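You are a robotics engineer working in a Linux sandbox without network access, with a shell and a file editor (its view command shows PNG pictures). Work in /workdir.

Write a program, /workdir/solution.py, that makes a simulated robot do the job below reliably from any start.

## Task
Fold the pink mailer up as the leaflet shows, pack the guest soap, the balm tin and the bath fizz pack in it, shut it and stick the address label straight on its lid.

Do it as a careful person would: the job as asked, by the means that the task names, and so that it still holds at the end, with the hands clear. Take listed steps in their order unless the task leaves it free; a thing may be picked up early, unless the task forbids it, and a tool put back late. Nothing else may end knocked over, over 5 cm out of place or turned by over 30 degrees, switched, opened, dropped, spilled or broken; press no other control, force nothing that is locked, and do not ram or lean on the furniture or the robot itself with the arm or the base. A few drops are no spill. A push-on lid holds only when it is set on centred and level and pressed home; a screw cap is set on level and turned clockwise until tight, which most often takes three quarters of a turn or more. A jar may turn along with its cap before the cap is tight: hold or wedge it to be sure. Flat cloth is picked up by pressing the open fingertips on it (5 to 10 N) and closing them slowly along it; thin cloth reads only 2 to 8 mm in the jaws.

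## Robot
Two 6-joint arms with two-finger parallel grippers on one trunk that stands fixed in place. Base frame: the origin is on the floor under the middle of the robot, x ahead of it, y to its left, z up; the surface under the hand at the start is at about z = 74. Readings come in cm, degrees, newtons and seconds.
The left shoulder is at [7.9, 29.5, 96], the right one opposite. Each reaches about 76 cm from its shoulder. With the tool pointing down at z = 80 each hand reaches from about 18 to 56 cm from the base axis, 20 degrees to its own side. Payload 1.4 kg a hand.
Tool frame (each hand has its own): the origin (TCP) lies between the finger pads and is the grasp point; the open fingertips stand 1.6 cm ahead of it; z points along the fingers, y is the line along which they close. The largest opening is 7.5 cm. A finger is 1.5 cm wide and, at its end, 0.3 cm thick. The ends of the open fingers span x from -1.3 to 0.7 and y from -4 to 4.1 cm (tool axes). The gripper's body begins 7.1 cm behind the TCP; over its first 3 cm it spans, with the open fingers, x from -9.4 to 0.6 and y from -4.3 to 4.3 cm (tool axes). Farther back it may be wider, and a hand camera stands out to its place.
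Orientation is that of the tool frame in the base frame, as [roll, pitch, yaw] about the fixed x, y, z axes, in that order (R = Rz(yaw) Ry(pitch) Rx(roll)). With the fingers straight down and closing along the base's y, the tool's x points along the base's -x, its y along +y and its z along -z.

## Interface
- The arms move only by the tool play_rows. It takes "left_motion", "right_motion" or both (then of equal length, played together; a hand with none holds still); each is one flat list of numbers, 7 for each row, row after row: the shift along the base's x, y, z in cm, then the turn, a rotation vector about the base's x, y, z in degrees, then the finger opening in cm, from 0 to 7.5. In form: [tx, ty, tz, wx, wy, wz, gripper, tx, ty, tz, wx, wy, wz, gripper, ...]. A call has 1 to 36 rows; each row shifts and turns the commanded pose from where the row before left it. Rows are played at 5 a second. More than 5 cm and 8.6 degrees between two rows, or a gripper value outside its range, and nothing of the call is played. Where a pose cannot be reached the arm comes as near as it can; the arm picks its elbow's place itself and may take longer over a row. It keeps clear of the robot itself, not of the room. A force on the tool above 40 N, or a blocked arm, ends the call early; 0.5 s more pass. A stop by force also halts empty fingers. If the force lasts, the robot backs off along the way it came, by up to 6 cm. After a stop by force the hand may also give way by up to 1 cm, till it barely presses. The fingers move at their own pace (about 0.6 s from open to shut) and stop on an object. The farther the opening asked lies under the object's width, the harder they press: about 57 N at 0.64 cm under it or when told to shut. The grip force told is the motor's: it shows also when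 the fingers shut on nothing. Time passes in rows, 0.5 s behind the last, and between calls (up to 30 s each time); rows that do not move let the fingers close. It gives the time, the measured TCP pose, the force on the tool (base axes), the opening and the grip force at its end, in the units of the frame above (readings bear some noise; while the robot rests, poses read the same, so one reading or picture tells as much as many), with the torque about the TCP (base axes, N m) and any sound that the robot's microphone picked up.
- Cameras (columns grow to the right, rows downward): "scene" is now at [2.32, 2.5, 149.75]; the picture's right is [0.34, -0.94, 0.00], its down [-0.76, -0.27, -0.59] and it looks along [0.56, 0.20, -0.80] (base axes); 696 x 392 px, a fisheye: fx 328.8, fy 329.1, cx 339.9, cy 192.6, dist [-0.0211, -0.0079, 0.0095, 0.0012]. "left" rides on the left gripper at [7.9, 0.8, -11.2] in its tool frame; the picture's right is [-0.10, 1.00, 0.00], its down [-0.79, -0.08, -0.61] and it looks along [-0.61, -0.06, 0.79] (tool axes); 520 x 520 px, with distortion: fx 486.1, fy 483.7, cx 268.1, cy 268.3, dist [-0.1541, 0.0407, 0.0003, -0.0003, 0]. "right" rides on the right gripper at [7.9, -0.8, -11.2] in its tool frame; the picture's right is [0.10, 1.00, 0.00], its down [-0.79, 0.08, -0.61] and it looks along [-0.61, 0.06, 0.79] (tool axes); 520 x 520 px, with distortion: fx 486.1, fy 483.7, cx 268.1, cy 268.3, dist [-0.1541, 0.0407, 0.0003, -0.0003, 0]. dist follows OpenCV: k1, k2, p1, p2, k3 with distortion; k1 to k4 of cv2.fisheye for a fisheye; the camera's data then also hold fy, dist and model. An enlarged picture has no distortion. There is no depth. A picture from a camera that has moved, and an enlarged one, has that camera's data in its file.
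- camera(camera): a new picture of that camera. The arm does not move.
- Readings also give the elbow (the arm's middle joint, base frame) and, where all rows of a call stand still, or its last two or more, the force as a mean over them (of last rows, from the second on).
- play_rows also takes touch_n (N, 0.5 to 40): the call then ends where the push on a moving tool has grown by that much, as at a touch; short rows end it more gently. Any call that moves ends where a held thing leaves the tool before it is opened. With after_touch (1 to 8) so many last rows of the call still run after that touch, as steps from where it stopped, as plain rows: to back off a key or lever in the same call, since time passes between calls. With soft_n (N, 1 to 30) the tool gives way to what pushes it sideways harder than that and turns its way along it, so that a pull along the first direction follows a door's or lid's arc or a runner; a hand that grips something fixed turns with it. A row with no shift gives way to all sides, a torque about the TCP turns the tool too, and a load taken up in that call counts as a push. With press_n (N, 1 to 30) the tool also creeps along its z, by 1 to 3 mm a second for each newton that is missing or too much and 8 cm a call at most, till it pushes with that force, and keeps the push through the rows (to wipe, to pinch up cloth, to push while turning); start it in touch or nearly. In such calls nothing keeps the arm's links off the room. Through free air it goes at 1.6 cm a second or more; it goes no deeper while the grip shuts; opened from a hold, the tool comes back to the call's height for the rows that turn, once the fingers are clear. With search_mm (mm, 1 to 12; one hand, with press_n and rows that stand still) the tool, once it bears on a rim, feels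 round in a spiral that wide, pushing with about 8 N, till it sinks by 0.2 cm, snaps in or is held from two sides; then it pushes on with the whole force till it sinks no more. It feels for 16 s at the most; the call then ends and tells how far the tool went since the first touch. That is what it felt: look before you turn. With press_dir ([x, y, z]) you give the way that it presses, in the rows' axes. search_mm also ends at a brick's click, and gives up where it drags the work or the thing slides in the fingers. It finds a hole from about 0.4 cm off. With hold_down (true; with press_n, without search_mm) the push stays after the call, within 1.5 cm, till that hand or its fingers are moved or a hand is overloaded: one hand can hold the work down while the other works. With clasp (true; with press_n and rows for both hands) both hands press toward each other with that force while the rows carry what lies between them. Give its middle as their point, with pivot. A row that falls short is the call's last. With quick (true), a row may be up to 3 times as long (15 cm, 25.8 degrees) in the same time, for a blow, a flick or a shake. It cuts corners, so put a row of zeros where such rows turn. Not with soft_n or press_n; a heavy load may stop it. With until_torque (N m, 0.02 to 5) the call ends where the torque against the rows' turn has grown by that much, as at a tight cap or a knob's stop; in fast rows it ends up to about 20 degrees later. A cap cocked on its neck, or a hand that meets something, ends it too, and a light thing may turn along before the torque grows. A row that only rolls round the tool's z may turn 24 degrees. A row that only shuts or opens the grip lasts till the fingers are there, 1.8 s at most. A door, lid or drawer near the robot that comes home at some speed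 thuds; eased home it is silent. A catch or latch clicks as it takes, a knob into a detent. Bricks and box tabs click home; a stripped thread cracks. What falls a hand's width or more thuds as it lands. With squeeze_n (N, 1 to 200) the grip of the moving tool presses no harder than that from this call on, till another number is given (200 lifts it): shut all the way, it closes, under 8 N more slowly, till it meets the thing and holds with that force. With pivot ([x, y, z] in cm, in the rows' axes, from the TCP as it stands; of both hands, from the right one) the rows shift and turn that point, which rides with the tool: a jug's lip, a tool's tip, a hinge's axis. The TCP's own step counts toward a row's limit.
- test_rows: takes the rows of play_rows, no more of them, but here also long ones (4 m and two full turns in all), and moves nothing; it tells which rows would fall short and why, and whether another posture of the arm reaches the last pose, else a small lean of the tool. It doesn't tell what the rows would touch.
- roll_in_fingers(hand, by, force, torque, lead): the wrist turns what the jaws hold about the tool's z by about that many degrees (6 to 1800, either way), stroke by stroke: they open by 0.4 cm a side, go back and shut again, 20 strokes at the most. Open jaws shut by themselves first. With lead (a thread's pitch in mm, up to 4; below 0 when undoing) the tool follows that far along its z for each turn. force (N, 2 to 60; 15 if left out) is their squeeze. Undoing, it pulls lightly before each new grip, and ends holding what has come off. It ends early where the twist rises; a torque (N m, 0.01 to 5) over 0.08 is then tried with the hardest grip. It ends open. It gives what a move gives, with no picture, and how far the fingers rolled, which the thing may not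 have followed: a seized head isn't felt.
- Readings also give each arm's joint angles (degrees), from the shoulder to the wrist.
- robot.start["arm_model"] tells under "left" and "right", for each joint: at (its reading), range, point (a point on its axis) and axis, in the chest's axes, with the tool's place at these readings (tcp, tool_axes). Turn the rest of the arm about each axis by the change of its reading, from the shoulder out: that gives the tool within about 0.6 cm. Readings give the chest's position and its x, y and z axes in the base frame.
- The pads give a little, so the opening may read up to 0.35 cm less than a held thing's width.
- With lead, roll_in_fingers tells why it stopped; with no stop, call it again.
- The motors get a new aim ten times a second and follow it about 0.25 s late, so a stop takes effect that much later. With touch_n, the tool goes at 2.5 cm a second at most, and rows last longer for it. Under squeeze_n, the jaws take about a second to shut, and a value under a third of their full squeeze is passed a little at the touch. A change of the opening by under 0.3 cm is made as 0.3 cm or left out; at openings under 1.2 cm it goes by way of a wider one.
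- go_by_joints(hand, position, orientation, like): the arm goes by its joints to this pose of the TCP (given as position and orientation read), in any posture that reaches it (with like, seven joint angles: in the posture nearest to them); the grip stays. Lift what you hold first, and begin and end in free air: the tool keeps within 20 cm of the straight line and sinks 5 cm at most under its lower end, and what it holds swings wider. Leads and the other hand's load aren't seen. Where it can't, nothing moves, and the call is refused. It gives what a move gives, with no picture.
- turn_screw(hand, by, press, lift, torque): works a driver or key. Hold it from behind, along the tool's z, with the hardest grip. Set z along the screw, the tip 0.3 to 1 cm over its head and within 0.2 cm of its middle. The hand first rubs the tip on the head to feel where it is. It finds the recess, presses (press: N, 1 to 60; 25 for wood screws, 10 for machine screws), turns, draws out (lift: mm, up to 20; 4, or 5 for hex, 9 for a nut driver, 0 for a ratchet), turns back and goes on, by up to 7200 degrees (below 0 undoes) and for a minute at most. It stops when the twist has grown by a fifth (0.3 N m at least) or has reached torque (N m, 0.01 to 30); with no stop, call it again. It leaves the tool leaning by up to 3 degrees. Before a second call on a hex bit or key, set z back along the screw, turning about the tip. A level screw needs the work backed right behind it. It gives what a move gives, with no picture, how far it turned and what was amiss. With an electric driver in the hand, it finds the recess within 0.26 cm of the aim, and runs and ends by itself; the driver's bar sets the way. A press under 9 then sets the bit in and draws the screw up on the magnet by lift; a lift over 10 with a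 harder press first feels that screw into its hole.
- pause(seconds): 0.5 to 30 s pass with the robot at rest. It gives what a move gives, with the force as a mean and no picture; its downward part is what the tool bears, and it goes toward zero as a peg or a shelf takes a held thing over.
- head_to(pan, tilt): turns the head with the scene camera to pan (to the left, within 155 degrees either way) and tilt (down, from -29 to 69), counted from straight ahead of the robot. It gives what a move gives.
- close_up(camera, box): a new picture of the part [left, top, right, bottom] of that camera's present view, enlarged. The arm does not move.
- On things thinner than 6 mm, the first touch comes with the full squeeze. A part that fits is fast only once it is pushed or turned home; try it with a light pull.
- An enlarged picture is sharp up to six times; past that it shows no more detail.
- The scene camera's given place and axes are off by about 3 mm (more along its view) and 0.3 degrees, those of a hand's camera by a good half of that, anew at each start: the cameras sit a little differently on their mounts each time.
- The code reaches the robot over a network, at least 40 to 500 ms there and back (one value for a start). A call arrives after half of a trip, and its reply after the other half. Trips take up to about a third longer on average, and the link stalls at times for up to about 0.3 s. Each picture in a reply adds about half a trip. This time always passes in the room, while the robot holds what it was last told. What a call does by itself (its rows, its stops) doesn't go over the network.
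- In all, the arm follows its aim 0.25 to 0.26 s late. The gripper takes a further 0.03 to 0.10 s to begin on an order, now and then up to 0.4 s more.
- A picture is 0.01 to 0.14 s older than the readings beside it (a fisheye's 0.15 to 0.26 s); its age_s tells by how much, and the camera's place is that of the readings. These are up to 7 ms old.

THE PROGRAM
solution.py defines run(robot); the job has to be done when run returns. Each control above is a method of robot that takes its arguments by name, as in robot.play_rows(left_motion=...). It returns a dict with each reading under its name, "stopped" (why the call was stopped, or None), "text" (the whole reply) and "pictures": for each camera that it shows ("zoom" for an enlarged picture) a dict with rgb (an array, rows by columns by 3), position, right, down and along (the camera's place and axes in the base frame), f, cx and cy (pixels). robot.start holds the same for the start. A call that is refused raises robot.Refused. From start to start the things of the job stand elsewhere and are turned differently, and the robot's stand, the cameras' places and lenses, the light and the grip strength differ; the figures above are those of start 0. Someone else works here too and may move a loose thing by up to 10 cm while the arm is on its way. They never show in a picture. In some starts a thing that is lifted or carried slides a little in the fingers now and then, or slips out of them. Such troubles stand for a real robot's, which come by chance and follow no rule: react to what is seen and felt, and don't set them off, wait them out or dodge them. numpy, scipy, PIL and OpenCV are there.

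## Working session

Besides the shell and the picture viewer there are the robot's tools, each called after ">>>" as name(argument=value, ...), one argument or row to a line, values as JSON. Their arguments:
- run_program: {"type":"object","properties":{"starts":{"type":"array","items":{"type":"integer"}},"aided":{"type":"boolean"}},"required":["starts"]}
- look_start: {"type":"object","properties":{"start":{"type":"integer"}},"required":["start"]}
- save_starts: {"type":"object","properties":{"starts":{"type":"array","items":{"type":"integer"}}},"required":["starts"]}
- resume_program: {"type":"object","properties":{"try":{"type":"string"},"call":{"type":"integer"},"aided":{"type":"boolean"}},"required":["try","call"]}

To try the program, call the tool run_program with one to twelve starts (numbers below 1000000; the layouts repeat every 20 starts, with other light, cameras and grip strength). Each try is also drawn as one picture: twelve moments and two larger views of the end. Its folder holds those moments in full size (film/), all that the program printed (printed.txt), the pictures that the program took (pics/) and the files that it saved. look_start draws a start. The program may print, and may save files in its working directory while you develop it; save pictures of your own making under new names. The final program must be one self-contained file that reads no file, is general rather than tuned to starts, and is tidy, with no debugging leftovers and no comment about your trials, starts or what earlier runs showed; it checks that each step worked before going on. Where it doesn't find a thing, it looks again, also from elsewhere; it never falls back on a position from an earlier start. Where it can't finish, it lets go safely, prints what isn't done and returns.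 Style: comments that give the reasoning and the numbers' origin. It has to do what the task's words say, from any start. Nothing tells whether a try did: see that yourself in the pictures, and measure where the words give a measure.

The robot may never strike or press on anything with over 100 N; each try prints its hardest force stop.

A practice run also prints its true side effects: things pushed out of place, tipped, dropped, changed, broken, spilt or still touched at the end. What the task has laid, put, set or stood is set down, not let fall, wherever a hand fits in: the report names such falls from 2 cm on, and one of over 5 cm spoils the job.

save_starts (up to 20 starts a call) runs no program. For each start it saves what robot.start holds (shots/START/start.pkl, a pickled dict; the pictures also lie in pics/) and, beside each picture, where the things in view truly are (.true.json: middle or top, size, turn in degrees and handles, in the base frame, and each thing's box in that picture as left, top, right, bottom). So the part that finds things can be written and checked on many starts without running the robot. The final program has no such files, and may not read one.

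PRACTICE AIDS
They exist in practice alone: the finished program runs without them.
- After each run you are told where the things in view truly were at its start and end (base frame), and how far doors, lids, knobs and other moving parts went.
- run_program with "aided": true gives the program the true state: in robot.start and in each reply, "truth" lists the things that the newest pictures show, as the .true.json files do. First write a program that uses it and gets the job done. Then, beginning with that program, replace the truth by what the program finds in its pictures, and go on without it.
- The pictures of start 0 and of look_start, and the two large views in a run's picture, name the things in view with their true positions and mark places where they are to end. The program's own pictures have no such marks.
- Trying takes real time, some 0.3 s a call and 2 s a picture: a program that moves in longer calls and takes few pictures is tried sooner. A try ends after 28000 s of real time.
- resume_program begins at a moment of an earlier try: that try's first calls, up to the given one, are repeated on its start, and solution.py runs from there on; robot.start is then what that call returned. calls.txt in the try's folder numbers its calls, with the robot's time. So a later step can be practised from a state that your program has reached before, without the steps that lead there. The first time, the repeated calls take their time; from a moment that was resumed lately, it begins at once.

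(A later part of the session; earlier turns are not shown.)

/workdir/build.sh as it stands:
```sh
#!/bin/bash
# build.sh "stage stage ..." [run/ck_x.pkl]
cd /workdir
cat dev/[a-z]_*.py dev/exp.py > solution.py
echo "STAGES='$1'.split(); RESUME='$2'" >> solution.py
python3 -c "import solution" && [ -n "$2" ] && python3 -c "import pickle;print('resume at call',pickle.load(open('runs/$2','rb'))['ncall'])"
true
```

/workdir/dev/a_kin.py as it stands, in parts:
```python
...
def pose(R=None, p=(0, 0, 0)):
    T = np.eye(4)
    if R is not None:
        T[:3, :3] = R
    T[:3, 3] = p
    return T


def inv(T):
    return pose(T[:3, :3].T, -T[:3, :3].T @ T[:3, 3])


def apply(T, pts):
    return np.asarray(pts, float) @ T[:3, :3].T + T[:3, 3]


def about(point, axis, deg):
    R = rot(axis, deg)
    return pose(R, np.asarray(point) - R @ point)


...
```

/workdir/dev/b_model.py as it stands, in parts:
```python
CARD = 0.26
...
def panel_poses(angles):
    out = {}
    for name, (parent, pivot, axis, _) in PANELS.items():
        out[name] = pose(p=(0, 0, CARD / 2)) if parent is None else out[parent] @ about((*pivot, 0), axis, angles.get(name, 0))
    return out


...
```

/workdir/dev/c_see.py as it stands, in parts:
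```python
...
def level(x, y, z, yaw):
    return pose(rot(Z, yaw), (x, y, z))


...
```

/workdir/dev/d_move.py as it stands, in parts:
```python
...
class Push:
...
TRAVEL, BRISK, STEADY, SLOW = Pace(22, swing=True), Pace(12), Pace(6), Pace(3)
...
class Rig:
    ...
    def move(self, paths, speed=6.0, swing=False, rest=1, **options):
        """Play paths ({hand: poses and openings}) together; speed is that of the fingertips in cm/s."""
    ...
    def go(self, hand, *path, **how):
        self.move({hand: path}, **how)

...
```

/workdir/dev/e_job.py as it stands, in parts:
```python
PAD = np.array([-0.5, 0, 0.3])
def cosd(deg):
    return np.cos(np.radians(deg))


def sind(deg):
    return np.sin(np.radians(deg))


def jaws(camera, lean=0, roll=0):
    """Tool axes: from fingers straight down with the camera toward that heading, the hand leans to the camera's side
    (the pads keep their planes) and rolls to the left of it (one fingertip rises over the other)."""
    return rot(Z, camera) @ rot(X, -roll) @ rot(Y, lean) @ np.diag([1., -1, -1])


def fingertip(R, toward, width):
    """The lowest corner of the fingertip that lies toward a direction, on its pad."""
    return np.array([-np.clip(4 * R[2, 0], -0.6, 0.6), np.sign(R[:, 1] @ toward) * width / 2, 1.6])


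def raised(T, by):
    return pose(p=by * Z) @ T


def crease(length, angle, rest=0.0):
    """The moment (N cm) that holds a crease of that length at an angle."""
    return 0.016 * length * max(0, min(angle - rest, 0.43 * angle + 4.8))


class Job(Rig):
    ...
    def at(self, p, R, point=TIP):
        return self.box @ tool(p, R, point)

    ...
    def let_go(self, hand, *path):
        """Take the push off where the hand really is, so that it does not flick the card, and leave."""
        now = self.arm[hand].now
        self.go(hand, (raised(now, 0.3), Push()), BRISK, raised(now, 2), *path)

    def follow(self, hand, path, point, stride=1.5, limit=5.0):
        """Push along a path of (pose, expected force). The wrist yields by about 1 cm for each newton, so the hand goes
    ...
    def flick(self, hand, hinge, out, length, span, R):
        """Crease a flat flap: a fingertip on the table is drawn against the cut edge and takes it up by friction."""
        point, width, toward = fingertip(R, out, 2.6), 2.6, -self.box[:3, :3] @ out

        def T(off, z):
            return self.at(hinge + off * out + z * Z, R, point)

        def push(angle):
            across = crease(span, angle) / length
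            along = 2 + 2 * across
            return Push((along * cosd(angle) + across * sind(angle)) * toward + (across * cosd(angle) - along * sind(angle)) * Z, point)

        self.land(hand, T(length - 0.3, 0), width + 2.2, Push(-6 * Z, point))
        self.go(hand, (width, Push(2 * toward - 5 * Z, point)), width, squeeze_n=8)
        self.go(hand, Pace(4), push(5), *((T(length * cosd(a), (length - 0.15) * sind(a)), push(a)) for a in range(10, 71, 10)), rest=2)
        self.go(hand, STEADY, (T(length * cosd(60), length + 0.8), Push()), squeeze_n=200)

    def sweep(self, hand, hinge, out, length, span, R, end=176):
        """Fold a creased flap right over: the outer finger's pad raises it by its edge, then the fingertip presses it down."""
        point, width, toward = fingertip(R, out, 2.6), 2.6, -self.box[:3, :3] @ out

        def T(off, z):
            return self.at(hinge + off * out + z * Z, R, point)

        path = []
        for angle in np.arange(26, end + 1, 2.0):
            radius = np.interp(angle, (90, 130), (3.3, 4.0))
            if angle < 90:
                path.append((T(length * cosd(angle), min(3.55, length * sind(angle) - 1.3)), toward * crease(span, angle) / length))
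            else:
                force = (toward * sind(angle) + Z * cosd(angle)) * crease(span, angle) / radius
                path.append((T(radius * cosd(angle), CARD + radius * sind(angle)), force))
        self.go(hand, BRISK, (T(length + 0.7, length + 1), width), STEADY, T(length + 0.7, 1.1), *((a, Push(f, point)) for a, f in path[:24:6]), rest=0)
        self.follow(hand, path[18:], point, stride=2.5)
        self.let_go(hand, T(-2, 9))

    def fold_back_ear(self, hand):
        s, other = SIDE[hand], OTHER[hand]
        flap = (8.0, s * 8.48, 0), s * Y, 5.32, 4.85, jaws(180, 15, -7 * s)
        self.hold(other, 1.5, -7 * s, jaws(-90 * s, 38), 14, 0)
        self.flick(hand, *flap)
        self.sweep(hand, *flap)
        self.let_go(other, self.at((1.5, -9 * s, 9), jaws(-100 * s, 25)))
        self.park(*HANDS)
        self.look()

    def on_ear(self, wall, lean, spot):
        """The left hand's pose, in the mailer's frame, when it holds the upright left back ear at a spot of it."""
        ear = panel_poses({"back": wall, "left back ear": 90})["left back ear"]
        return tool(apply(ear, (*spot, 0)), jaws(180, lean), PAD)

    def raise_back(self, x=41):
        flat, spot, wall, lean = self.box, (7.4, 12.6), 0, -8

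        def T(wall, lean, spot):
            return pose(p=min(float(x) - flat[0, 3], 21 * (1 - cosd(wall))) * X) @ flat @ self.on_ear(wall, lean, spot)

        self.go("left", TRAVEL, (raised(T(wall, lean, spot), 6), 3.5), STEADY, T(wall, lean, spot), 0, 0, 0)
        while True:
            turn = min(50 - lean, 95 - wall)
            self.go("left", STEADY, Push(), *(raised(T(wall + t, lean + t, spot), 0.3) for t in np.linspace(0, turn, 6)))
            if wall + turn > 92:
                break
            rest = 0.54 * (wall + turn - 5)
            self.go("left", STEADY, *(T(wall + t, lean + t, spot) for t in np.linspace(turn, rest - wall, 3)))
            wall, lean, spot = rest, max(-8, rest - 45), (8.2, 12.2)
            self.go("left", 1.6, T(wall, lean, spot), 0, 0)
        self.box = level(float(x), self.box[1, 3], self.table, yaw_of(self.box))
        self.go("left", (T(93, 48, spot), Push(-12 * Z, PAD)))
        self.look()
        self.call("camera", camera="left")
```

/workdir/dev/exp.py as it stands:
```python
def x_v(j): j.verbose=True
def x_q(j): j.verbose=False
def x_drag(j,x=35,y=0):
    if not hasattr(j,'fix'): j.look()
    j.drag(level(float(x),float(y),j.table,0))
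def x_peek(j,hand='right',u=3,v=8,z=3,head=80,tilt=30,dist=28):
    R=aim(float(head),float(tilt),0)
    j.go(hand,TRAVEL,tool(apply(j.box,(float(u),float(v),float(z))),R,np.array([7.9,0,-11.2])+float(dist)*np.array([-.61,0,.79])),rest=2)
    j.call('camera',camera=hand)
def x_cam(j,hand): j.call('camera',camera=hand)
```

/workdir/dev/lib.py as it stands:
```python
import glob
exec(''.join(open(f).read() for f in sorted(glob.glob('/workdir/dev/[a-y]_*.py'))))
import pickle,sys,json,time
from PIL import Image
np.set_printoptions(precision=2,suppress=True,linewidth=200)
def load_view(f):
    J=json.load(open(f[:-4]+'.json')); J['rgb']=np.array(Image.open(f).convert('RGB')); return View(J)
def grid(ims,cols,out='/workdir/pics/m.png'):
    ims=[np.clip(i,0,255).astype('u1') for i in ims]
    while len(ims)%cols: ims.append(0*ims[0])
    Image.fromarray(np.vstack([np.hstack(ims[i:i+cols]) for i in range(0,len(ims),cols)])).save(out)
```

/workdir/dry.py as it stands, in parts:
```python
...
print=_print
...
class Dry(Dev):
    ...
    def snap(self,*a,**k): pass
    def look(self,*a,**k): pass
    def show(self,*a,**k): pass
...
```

```bash
cd /workdir && ./L 3 3 400
```

```text
runs/042_start11
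== x_v done: call 39 t 96.4
40 r[ 1. -7.2 0.2] e[-0.5 -0.2 -0.1] f[ 0.5 0.9 -15.7] w0.0/42 box[ 0.6 -0. 0.1] 0/0
41 l[ 7.8 13.4 0.1] e[-0.2 -0.1 0.1] f[ 0.6 0. -6.5] w4.7/0 box[ 0.6 -0. 0.1] 0/0
42 l[ 7.9 13.9 0. ] e[-0.1 0.4 0. ] f[ 0.4 -2.8 -5.6] w2.7/1 box[ 0.7 -0. 0.1] -1/0
43 l[ 7.9 11.2 4.7] e[-0.1 0.9 -0.2] f[-0.2 -3. -2.3] w2.7/1 box[ 0.7 -0. 0.1] -1/0 LBe=61
44 l[8.7 9.9 6.4] e[0.1 0. 0. ] f[ 0.1 -0.2 -0.7] w2.7/0 box[ 0.7 -0. 0.1] -1/0 LBe=29
45 l[ 8. 11.4 3.4] e[ 0. 0.4 -0. ] f[ 0.3 -1.4 -1. ] w2.7/1 box[ 0.7 -0. 0.1] -1/0 LBe=60
46 l[8.2 8.5 4. ] e[ 0.2 -0. 0.5] f[ 0.3 -1.4 -1.9] w2.7/0 box[ 0.7 -0. 0.1] -1/0 LBe=97
47 l[8.1 5.9 3.5] e[0.1 0. 0.2] f[-0.1 -1. -1.1] w2.7/0 box[ 0.7 -0. 0.1] -1/0 LBe=132
48 l[8. 4.8 1.5] e[0. 0.2 0.1] f[-0. -0.7 -1.9] w2.7/0 box[ 0.7 -0. 0.1] -1/0 LBe=164
49 l[8. 4.6 0.9] e[0. 0.1 0.4] f[ 0.5 -0.8 -3.7] w2.7/0 box[ 0.7 -0. 0.1] -1/0 LBe=172
50 l[8. 4.6 0.9] e[0. 0.1 0.4] f[ 0.5 -0.8 -4. ] w2.7/0 box[ 0.7 -0. 0.1] -1/0 LBe=172
51 l[8.7 5. 9.3] e[ 0.1 -0.2 0. ] f[ 0.3 0.1 -0.5] w2.7/0 box[ 0.7 -0. 0.1] -1/0 LBe=92
52 r[ 1.7 -8.9 9.3] e[0.2 0.1 0.3] f[ 0.2 0.8 -3. ] w0.0/42 box[ 0.6 -0. 0.2] -1/0 LBe=92
53 l[-9.9 44.8 22.3] e[ 0.3 0.2 -0.1] f[-0.3 -0. -0.7] w2.7/0 r[ -3.9 -47.1 22.3] e[-0.1 0. -0.1] f[ 0.2 -0. 1.2] w0.0/42 box[ 0.6 -0. 0.2] -1/0 LBe~92
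54 snap look 076 box[ 0.6 -0. 0.2] -1/0 LBe~92
== fold_back_ear_left done: call 54 t 132.2
55 l[1. 7.2 0.1] e[-0.5 0.2 -0.2] f[ 0.9 -0.7 -14.3] w0.0/42 box[ 0.6 -0.4 0.1] 0/0 LBe=92
56 r[ 7.8 -13.5 0.1] e[-0.2 0. 0.1] f[ 0.7 0.3 -7.8] w4.8/0 box[ 0.6 -0.4 0.1] 0/0 LBe=92
57 r[ 7.7 -13.6 0.1] e[-0.3 -0.1 0.1] f[ 0.8 2.4 -6.4] w2.5/2 box[ 0.6 -0.3 0.1] 1/0 LBe=92
58 r[ 7.8 -9.8 4.6] e[-0.2 0.5 -0.3] f[ 0.1 0.4 -1.1] w2.5/0 box[ 0.6 -0.3 0.1] 1/0 LBe=92
59 r[ 8.6 -9.5 6.5] e[-0. 0.4 0.1] f[ 0.5 -0.3 -1. ] w2.5/0 box[ 0.6 -0.3 0.1] 1/0 LBe=92
60 r[ 8.1 -10.7 3.2] e[ 0.1 0.3 -0.2] f[-0.3 -0.2 1.3] w2.5/0 box[ 0.6 -0.3 0.1] 1/0 LBe=92
61 r[ 8.3 -7.7 3.9] e[0.3 0.8 0.4] f[ 0.3 0.3 -1.3] w2.5/0 box[ 0.6 -0.3 0.1] 1/0 LBe=92
62 r[ 7.9 -5.5 2.6] e[-0.1 -0.2 -0.1] f[-0.1 0. -0. ] w2.5/0 box[ 0.6 -0.3 0.1] 1/0 LBe=92
63 r[ 7.7 -5.1 0.5] e[-0.3 -0.6 -0.1] f[ 0.3 0.8 -1.6] w2.5/0 box[ 0.6 -0.3 0.1] 1/0 LBe=92
64 r[ 8.6 -5. 9.3] e[-0. 0.2 0. ] f[ 0.3 -0.2 0.1] w2.5/0 box[ 0.6 -0.3 0.1] 1/0 LBe=92
65 l[1.8 9. 9.4] e[0.3 0. 0.4] f[ 0.4 -1. -3.5] w0.0/42 box[ 0.6 -0.3 0.2] 1/0 LBe=92
66 l[-11. 44.4 22.3] e[ 0.1 0.3 -0.1] f[ 0.1 -0.3 -0.6] w0.0/43 r[ -2.9 -47.9 22.4] e[ 0.2 -0.4 0. ] f[ 0.1 0.7 -2.6] w2.5/0 box[ 0.6 -0.3 0.2] 1/0 LBe~92
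67 snap look 092 box[ 0.6 -0.3 0.2] 1/0 LBe~92
== fold_back_ear_right done: call 67 t 166.1
68 l[6.7 8.3 3.4] e[-0.1 -0.2 0.3] f[ 0.1 0.3 -0.4] w0.2/56 box[ 0.3 -0.7 0.2] -1/0 LBe=89
69 l[12.5 9. 3.1] e[-0. -0.1 0.2] f[-1.5 0.4 2.4] w0.2/56 box[9.2 0.1 0.2] -1/0 B=55 LBe=89
70 l[8.1 8.5 3.5] e[ 0.4 -0.1 0.3] f[-0.2 -0. -0.6] w0.2/55 box[ 3.4 -0.6 0.1] 0/0 B=26 LBe=89
71 l[8.3 8.7 3.7] e[0.3 0.1 0.3] f[-0.6 -0.2 -0.8] w0.2/55 box[ 2. -0.4 0.7] 0/4 B=22 LBe=89
72 l[12.3 8.8 3.2] e[ 0.8 -0.3 1.3] f[ 0. -0.3 -1. ] w0.2/55 box[ 9.7 -0.4 0.2] 1/0 B=77 LBe=87
73 l[11.3 8.7 3.8] e[ 0.9 -0.2 0.6] f[-0.7 0. -1.5] w0.2/55 box[ 6. -0.5 0.2] 1/0 B=34 LBe=89
74 l[10.7 8.8 3.7] e[ 0.4 -0. 0.4] f[-0.2 -0.3 -2.4] w0.2/55 box[ 4.5 -0.4 0.5] 0/2 B=32 LBe=89
75 l[12.5 8.5 3.4] e[ 1.4 -0.5 2. ] f[ 0.6 -0.5 -2.2] w0.2/56 box[10.1 -1. 0.3] 4/1 B=83 LBe=85
76 l[2.9 7.9 4.1] e[ 1.1 -0.5 1.6] f[ 4.9 -1.6 -17.7] w0.2/55 box[ 1.5 -1.6 0.2] 4/0 B=82 LBe=85
77 snap look 105 box[ 1.5 -1.6 0.2] 4/0 B=82 LBe=85
== raise_back done: call 78 t 197.5
```

View /workdir/pics/m.png

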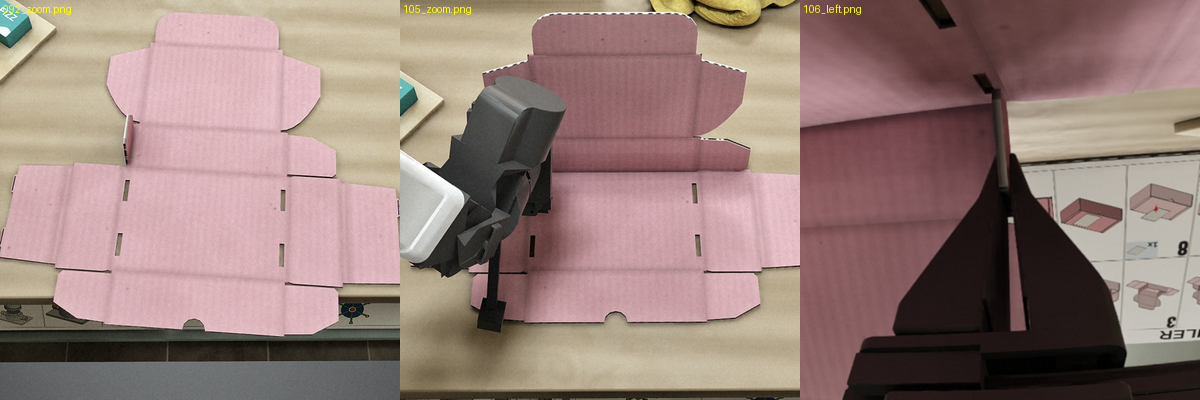

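```bash
cd /workdir && python3 - <<'EOF'
s=open('dev/e_job.py').read()
s=s.replace("point, width, toward = fingertip(R, out, 2.6), 2.6, -self.box[:3, :3] @ out","point, width, toward = fingertip(R, out, 4), 4, -self.box[:3, :3] @ out",1)
s=s.replace("jaws(180, 15, -7 * s)","jaws(180, 4, -8 * s)")
i=s.index('    def sweep'); j=s.index('    def fold_back_ear')
s=s[:i]+'''    def sweep(self, hand, hinge, out, length, span, R, start=26, end=176, aside=0, midway=None):
        """Fold a creased flap right over: the outer finger's pad raises it by its edge, then the fingertip presses it down."""
        point, width = fingertip(R, out, 2.6), 2.6

        def T(off, z):
            return self.at(hinge + off * out + z * Z, R, point)

        def step(angle):
            radius, moment = np.interp(angle, (90, 130), (3.3, 4.0)), crease(span, max(angle, 55))
            if angle < 90:
                return T(length * cosd(angle), min(3.55, length * sind(angle) - 1.3)), self.box[:3, :3] @ (aside - out) * moment / length
            force = ((aside - out) * sind(angle) + Z * cosd(angle)) * moment / radius
            return T(radius * cosd(angle), CARD + radius * sind(angle)), self.box[:3, :3] @ force

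        def pushing(angle):
            return step(angle)[0], Push(step(angle)[1], point)

        self.go(hand, TRAVEL, (T(length + 0.9, length + 2), width), STEADY, T(length + 0.9, length * sind(start) - 1.3),
                *map(pushing, np.linspace(start, 62, 7)), rest=0)
        if midway:
            self.move({**midway(), hand: [pushing(62)]}, speed=2)
        self.follow(hand, [step(angle) for angle in np.arange(62, end + 1, 2.0)], point, stride=2.5)
        self.let_go(hand, T(0, 9))

'''+s[j:]
i=s.index('    def raise_back')
s=s[:i]+'''    def raise_back(self, x=41):
        flat, spot, wall, lean = self.box, (7.4, 12.6), 0, -12

        def T(wall, lean, spot):
            return pose(p=min(float(x) - flat[0, 3], 21 * (1 - cosd(wall))) * X) @ flat @ self.on_ear(wall, lean, spot)

        self.go("left", TRAVEL, (raised(T(wall, 0, spot), 6), 3.5), STEADY, raised(T(wall, -4, spot), 2), T(wall, lean, spot), 0, 0, 0)
        for stroke in range(3):
            turn = (50 if stroke < 2 else 46) - lean
            self.go("left", STEADY, *(raised(T(wall + t, lean + t, spot), 0.3) for t in np.linspace(0, turn, 6)))
            if stroke < 2:
                rest = 0.54 * (wall + turn - 3) - 6.5
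                self.go("left", STEADY, *(T(wall + t, lean + t, spot) for t in np.linspace(turn, rest - wall, 3)))
                wall, lean, spot = rest, max(-12, rest - 47), (8.2, 12.2)
                self.go("left", 1.6, T(wall, lean, spot), 0, 0)
        self.look()
        self.place = level(float(x), flat[1, 3], self.table, 0)
        self.go("left", *self.steady(95, 20)["left"])
        self.look()

    def steady(self, wall, force, tilt=0):
        """The left hand's path that carries the mailer by its ear to the work place, tilted about its left edge."""
        held = inv(self.box) @ self.arm["left"].now
        if not hasattr(self, "grip"):
            ear = panel_poses({"back": self.angles["back"], "left back ear": 90})["left back ear"]
            self.grip = np.degrees(np.arccos(-held[2, 2])) - self.angles["back"], apply(inv(ear) @ held, PAD)[:2]
            print(self.grip)  #dev
        self.box = self.place @ about((0, 8.83, 0), X, -tilt)
        return {"left": [(self.box @ self.on_ear(min(wall, 93), wall + self.grip[0], self.grip[1]), Push(-force * Z, PAD))]}

    def fold_front(self):
        self.move(self.steady(95, 15, 13))
        self.sweep("right", (-5.65, -2.5, 0), -X, 5.4, 17.2, jaws(-90, 32, -8), 0, 164, 0.5 * Y, lambda: self.steady(95, 20))
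        self.look()
'''
open('dev/e_job.py','w').write(s)
s=open('dry.py').read()
s=s.replace("def look(self,*a,**k): pass","def look(self,*a,**k): self.angles['back']=90")
open('dry.py','w').write(s)
EOF
for y in 0 -5 4; do python3 dry.py "x_drag:31.5:$y fold_back_ear:left fold_back_ear:right raise_back fold_front" 33.3 1.5 -5; done;python3 -c "
exec(open('dev/lib.py').read())
R=jaws(-90,32,-8); print(R@fingertip(R,-X,2.6), R@fingertip(R,X,2.6))"
```

```text
(np.float64(-43.95360940323005), array([8.43, 2.71]))
(33.3, 1.5, -5.0) x_drag:31.5:0 t=23 
   fold_back_ear:left t=59 
   fold_back_ear:right t=96 
   raise_back t=127 table=1.7[9]@39
   fold_front t=146 hands=1.8[11, 6]@50 cmd hands=1.2[11, 5]@49 table=1.3[9]@43
(np.float64(-44.09393459019303), array([8.32, 2.75]))
(33.3, 1.5, -5.0) x_drag:31.5:-5 t=24 
   fold_back_ear:left t=60 
   fold_back_ear:right t=96 
   raise_back t=127 table=1.7[9]@42
   fold_front t=146 hands=1.3[11, 6]@50 cmd hands=1.2[11, 5]@49 table=1.3[9]@43
(np.float64(-43.93425049886086), array([8.43, 2.71]))
(33.3, 1.5, -5.0) x_drag:31.5:4 t=23 
   fold_back_ear:left t=60 
   fold_back_ear:right t=96 
   raise_back t=127 table=1.7[9]@39
   fold_front t=147 hands=2.1[11, 6]@50 cmd hands=1.4[11, 5]@49 table=1.3[9]@43
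[-1.05  0.34 -1.84] [ 1.52  0.34 -1.48]
```

```bash
cd /workdir && python3 - <<'EOF'
s=open('dev/e_job.py').read()
s=s.replace('''        self.look()
        self.place = level(float(x), flat[1, 3], self.table, 0)
''','''        self.box = self.place = level(float(x), flat[1, 3], self.table, 0)
        self.look()
''')
open('dev/e_job.py','w').write(s)
EOF
for y in 0 -5 4; do python3 dry.py "x_drag:31.5:$y raise_back fold_front" 33.3 1.5 -5|tail -1; done
```

```text
   fold_front t=73 hands=-1.2[11, 6]@24 cmd hands=0.3[11, 4]@21 cmd trunk=1.7[9]@20 table=0.8[9]@17
   fold_front t=72 hands=-1.8[11, 6]@24 cmd hands=0.1[11, 5]@18 cmd trunk=2.1[9]@20 table=0.8[9]@17
   fold_front t=73 hands=-1.2[11, 6]@20 cmd hands=0.0[11, 5]@20 cmd trunk=1.3[9]@20 table=0.8[9]@17
```

```bash
cd /workdir && python3 - <<'EOF'
s=open('dev/e_job.py').read()
s=s.replace("(8.2, 12.2)","(8.3 + 0.6 * stroke, 12.3)").replace("(50 if stroke < 2 else 46)","(50 if stroke < 2 else 43)").replace("rest - 47","rest - 50")
s=s.replace("def steady(self, wall, force, tilt=0):","def steady(self, wall, force, tilt=0, splay=20):")
s=s.replace('''[(self.box @ self.on_ear(min(wall, 93)''','''[(self.box @ about((5.65, 8.48, 0), Z, -splay) @ self.on_ear(min(wall, 93)''')
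s=s.replace("self.steady(95, 15, 13)","self.steady(94, 15, 12)").replace("(-5.65, -2.5, 0), -X, 5.4, 17.2, jaws(-90, 32, -8)","(-5.65, -3, 0), -X, 5.4, 17.2, jaws(-90, 32, -8)")
open('dev/e_job.py','w').write(s)
EOF
for y in 0 -5 4; do python3 dry.py "x_drag:31.5:$y raise_back fold_front" 33.3 1.5 -5|tail -1; done; ./build.sh "fold_back_ear:right raise_back fold_front" 042_start11/ck_fold_back_ear_left.pkl
```

```text
   fold_front t=73 cmd trunk=1.7[9]@17 table=1.1[9]@17
   fold_front t=73 cmd trunk=2.5[9]@20 table=1.1[9]@17
   fold_front t=73 cmd trunk=1.4[9]@17 table=1.1[9]@17
resume at call 54
```

```bash
cd /workdir && wc -l dev/[a-z]_*.py dev/exp.py dry.py && cat dev/e_job.py
```

```text
  114 dev/a_kin.py
   72 dev/b_model.py
   48 dev/b_shape.py
   95 dev/c_see.py
  252 dev/d_move.py
  177 dev/e_job.py
   77 dev/z_dev.py
   10 dev/exp.py
   27 dry.py
  872 total


PAD = np.array([-0.5, 0, 0.3])


def cosd(deg):
    return np.cos(np.radians(deg))


def sind(deg):
    return np.sin(np.radians(deg))


def jaws(camera, lean=0, roll=0):
    """Tool axes: from fingers straight down with the camera toward that heading, the hand leans to the camera's side
    (the pads keep their planes) and rolls to the left of it (one fingertip rises over the other)."""
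    return rot(Z, camera) @ rot(X, -roll) @ rot(Y, lean) @ np.diag([1., -1, -1])


def fingertip(R, toward, width):
    """The lowest corner of the fingertip that lies toward a direction, on its pad."""
    return np.array([-np.clip(4 * R[2, 0], -0.6, 0.6), np.sign(R[:, 1] @ toward) * width / 2, 1.6])


def raised(T, by):
    return pose(p=by * Z) @ T


def crease(length, angle, rest=0.0):
    """The moment (N cm) that holds a crease of that length at an angle."""
    return 0.016 * length * max(0, min(angle - rest, 0.43 * angle + 4.8))


class Job(Rig):
    def __init__(self, robot):
        super().__init__(robot)
        self.angles = dict.fromkeys(PANELS, 0.0)

    def at(self, p, R, point=TIP):
        return self.box @ tool(p, R, point)

    def land(self, hand, T, width, push):
        """Set the fingertips down at T. They touch first and push after that, or the soft wrist would swing them aside."""
        self.go(hand, TRAVEL, (raised(T, 7), width), BRISK, raised(T, 1.3), SLOW, raised(T, -0.4), width, (T, push))

    def hold(self, hand, u, v, R, force=20, width=OPEN):
        point = fingertip(R, X, 0)
        self.land(hand, self.at((u, v, CARD), R, point), width, Push(-force * Z, point))

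    def let_go(self, hand, *path):
        """Take the push off where the hand really is, so that it does not flick the card, and leave."""
        now = self.arm[hand].now
        self.go(hand, (raised(now, 0.3), Push()), BRISK, raised(now, 2), *path)

    def follow(self, hand, path, point, stride=1.5, limit=5.0):
        """Push along a path of (pose, expected force). The wrist yields by about 1 cm for each newton, so the hand goes
        by strides from where it has really got to, and adds force while it lags. Gives the index that it has reached."""
        arm = self.arm[hand]
        spots = np.array([apply(T, point) for T, _ in path])
        run = np.r_[0, np.cumsum(np.linalg.norm(np.diff(spots, axis=0), axis=1))]
        reached, aimed, extra, last = 0, 0, 0.0, len(path) - 1
        for _ in range(4 + int(1.6 * run[-1] / stride)):
            aimed = max(aimed, min(last, np.searchsorted(run, run[reached] + stride)))
            along = unit(spots[aimed] - spots[min(reached, aimed - 1)])
            T, force = path[aimed]
            self.go(hand, (T, Push(force + extra * along, point)), speed=8, rest=0)
            tip = apply(arm.now, point)
            reached = np.linalg.norm(spots - tip, axis=1).argmin()
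            lag = (spots[aimed] - tip) @ along
            if aimed == last and lag < 0.4:
                return last
            extra = np.clip(extra + lag, -np.linalg.norm(force), limit)
        return reached

    def drag(self, goal):
        hand = "left" if self.box[1, 3] + goal[1, 3] > 0 else "right"
        arm = self.arm[hand]
        self.hold(hand, -1, 0, jaws(SIDE[hand] * 100, 15), 8, 6)
        grip = inv(arm.now) @ self.box
        for _ in range(3):
            box = arm.now @ grip
            self.go(hand, STEADY, goal @ inv(level(*box[:2, 3], self.table, yaw_of(box))) @ arm.goal)
        self.box = goal
        self.let_go(hand, raised(arm.now, 8))
        self.park(hand)
        self.look()

    def flick(self, hand, hinge, out, length, span, R):
        """Crease a flat flap: a fingertip on the table is drawn against the cut edge and takes it up by friction."""
        point, width, toward = fingertip(R, out, 4), 4, -self.box[:3, :3] @ out

        def T(off, z):
            return self.at(hinge + off * out + z * Z, R, point)

        def push(angle):
            across = crease(span, angle) / length
            along = 2 + 2 * across
            return Push((along * cosd(angle) + across * sind(angle)) * toward + (across * cosd(angle) - along * sind(angle)) * Z, point)

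        self.land(hand, T(length - 0.3, 0), width + 2.2, Push(-6 * Z, point))
        self.go(hand, (width, Push(2 * toward - 5 * Z, point)), width, squeeze_n=8)
        self.go(hand, Pace(4), push(5), *((T(length * cosd(a), (length - 0.15) * sind(a)), push(a)) for a in range(10, 71, 10)), rest=2)
        self.go(hand, STEADY, (T(length * cosd(60), length + 0.8), Push()), squeeze_n=200)

    def sweep(self, hand, hinge, out, length, span, R, start=26, end=176, aside=0, midway=None):
        """Fold a creased flap right over: the outer finger's pad raises it by its edge, then the fingertip presses it down."""
        point, width = fingertip(R, out, 2.6), 2.6

        def T(off, z):
            return self.at(hinge + off * out + z * Z, R, point)

        def step(angle):
            radius, moment = np.interp(angle, (90, 130), (3.3, 4.0)), crease(span, max(angle, 55))
            if angle < 90:
                return T(length * cosd(angle), min(3.55, length * sind(angle) - 1.3)), self.box[:3, :3] @ (aside - out) * moment / length
            force = ((aside - out) * sind(angle) + Z * cosd(angle)) * moment / radius
            return T(radius * cosd(angle), CARD + radius * sind(angle)), self.box[:3, :3] @ force

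        def pushing(angle):
            return step(angle)[0], Push(step(angle)[1], point)

        self.go(hand, TRAVEL, (T(length + 0.9, length + 2), width), STEADY, T(length + 0.9, length * sind(start) - 1.3),
                *map(pushing, np.linspace(start, 62, 7)), rest=0)
        if midway:
            self.move({**midway(), hand: [pushing(62)]}, speed=2)
        self.follow(hand, [step(angle) for angle in np.arange(62, end + 1, 2.0)], point, stride=2.5)
        self.let_go(hand, T(0, 9))

    def fold_back_ear(self, hand):
        s, other = SIDE[hand], OTHER[hand]
        flap = (8.0, s * 8.48, 0), s * Y, 5.32, 4.85, jaws(180, 4, -8 * s)
        self.hold(other, 1.5, -7 * s, jaws(-90 * s, 38), 14, 0)
        self.flick(hand, *flap)
        self.sweep(hand, *flap)
        self.let_go(other, self.at((1.5, -9 * s, 9), jaws(-100 * s, 25)))
        self.park(*HANDS)
        self.look()

    def on_ear(self, wall, lean, spot):
        """The left hand's pose, in the mailer's frame, when it holds the upright left back ear at a spot of it."""
        ear = panel_poses({"back": wall, "left back ear": 90})["left back ear"]
        return tool(apply(ear, (*spot, 0)), jaws(180, lean), PAD)

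    def raise_back(self, x=41):
        flat, spot, wall, lean = self.box, (7.4, 12.6), 0, -12

        def T(wall, lean, spot):
            return pose(p=min(float(x) - flat[0, 3], 21 * (1 - cosd(wall))) * X) @ flat @ self.on_ear(wall, lean, spot)

        self.go("left", TRAVEL, (raised(T(wall, 0, spot), 6), 3.5), STEADY, raised(T(wall, -4, spot), 2), T(wall, lean, spot), 0, 0, 0)
        for stroke in range(3):
            turn = (50 if stroke < 2 else 43) - lean
            self.go("left", STEADY, *(raised(T(wall + t, lean + t, spot), 0.3) for t in np.linspace(0, turn, 6)))
            if stroke < 2:
                rest = 0.54 * (wall + turn - 3) - 6.5
                self.go("left", STEADY, *(T(wall + t, lean + t, spot) for t in np.linspace(turn, rest - wall, 3)))
                wall, lean, spot = rest, max(-12, rest - 50), (8.3 + 0.6 * stroke, 12.3)
                self.go("left", 1.6, T(wall, lean, spot), 0, 0)
        self.box = self.place = level(float(x), flat[1, 3], self.table, 0)
        self.look()
        self.go("left", *self.steady(95, 20)["left"])
        self.look()

    def steady(self, wall, force, tilt=0, splay=20):
        """The left hand's path that carries the mailer by its ear to the work place, tilted about its left edge."""
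        held = inv(self.box) @ self.arm["left"].now
        if not hasattr(self, "grip"):
            ear = panel_poses({"back": self.angles["back"], "left back ear": 90})["left back ear"]
            self.grip = np.degrees(np.arccos(-held[2, 2])) - self.angles["back"], apply(inv(ear) @ held, PAD)[:2]
            print(self.grip)  #dev
        self.box = self.place @ about((0, 8.83, 0), X, -tilt)
        return {"left": [(self.box @ about((5.65, 8.48, 0), Z, -splay) @ self.on_ear(min(wall, 93), wall + self.grip[0], self.grip[1]), Push(-force * Z, PAD))]}

    def fold_front(self):
        self.move(self.steady(94, 15, 12))
        self.sweep("right", (-5.65, -3, 0), -X, 5.4, 17.2, jaws(-90, 32, -8), 0, 164, 0.5 * Y, lambda: self.steady(95, 20))
        self.look()
```

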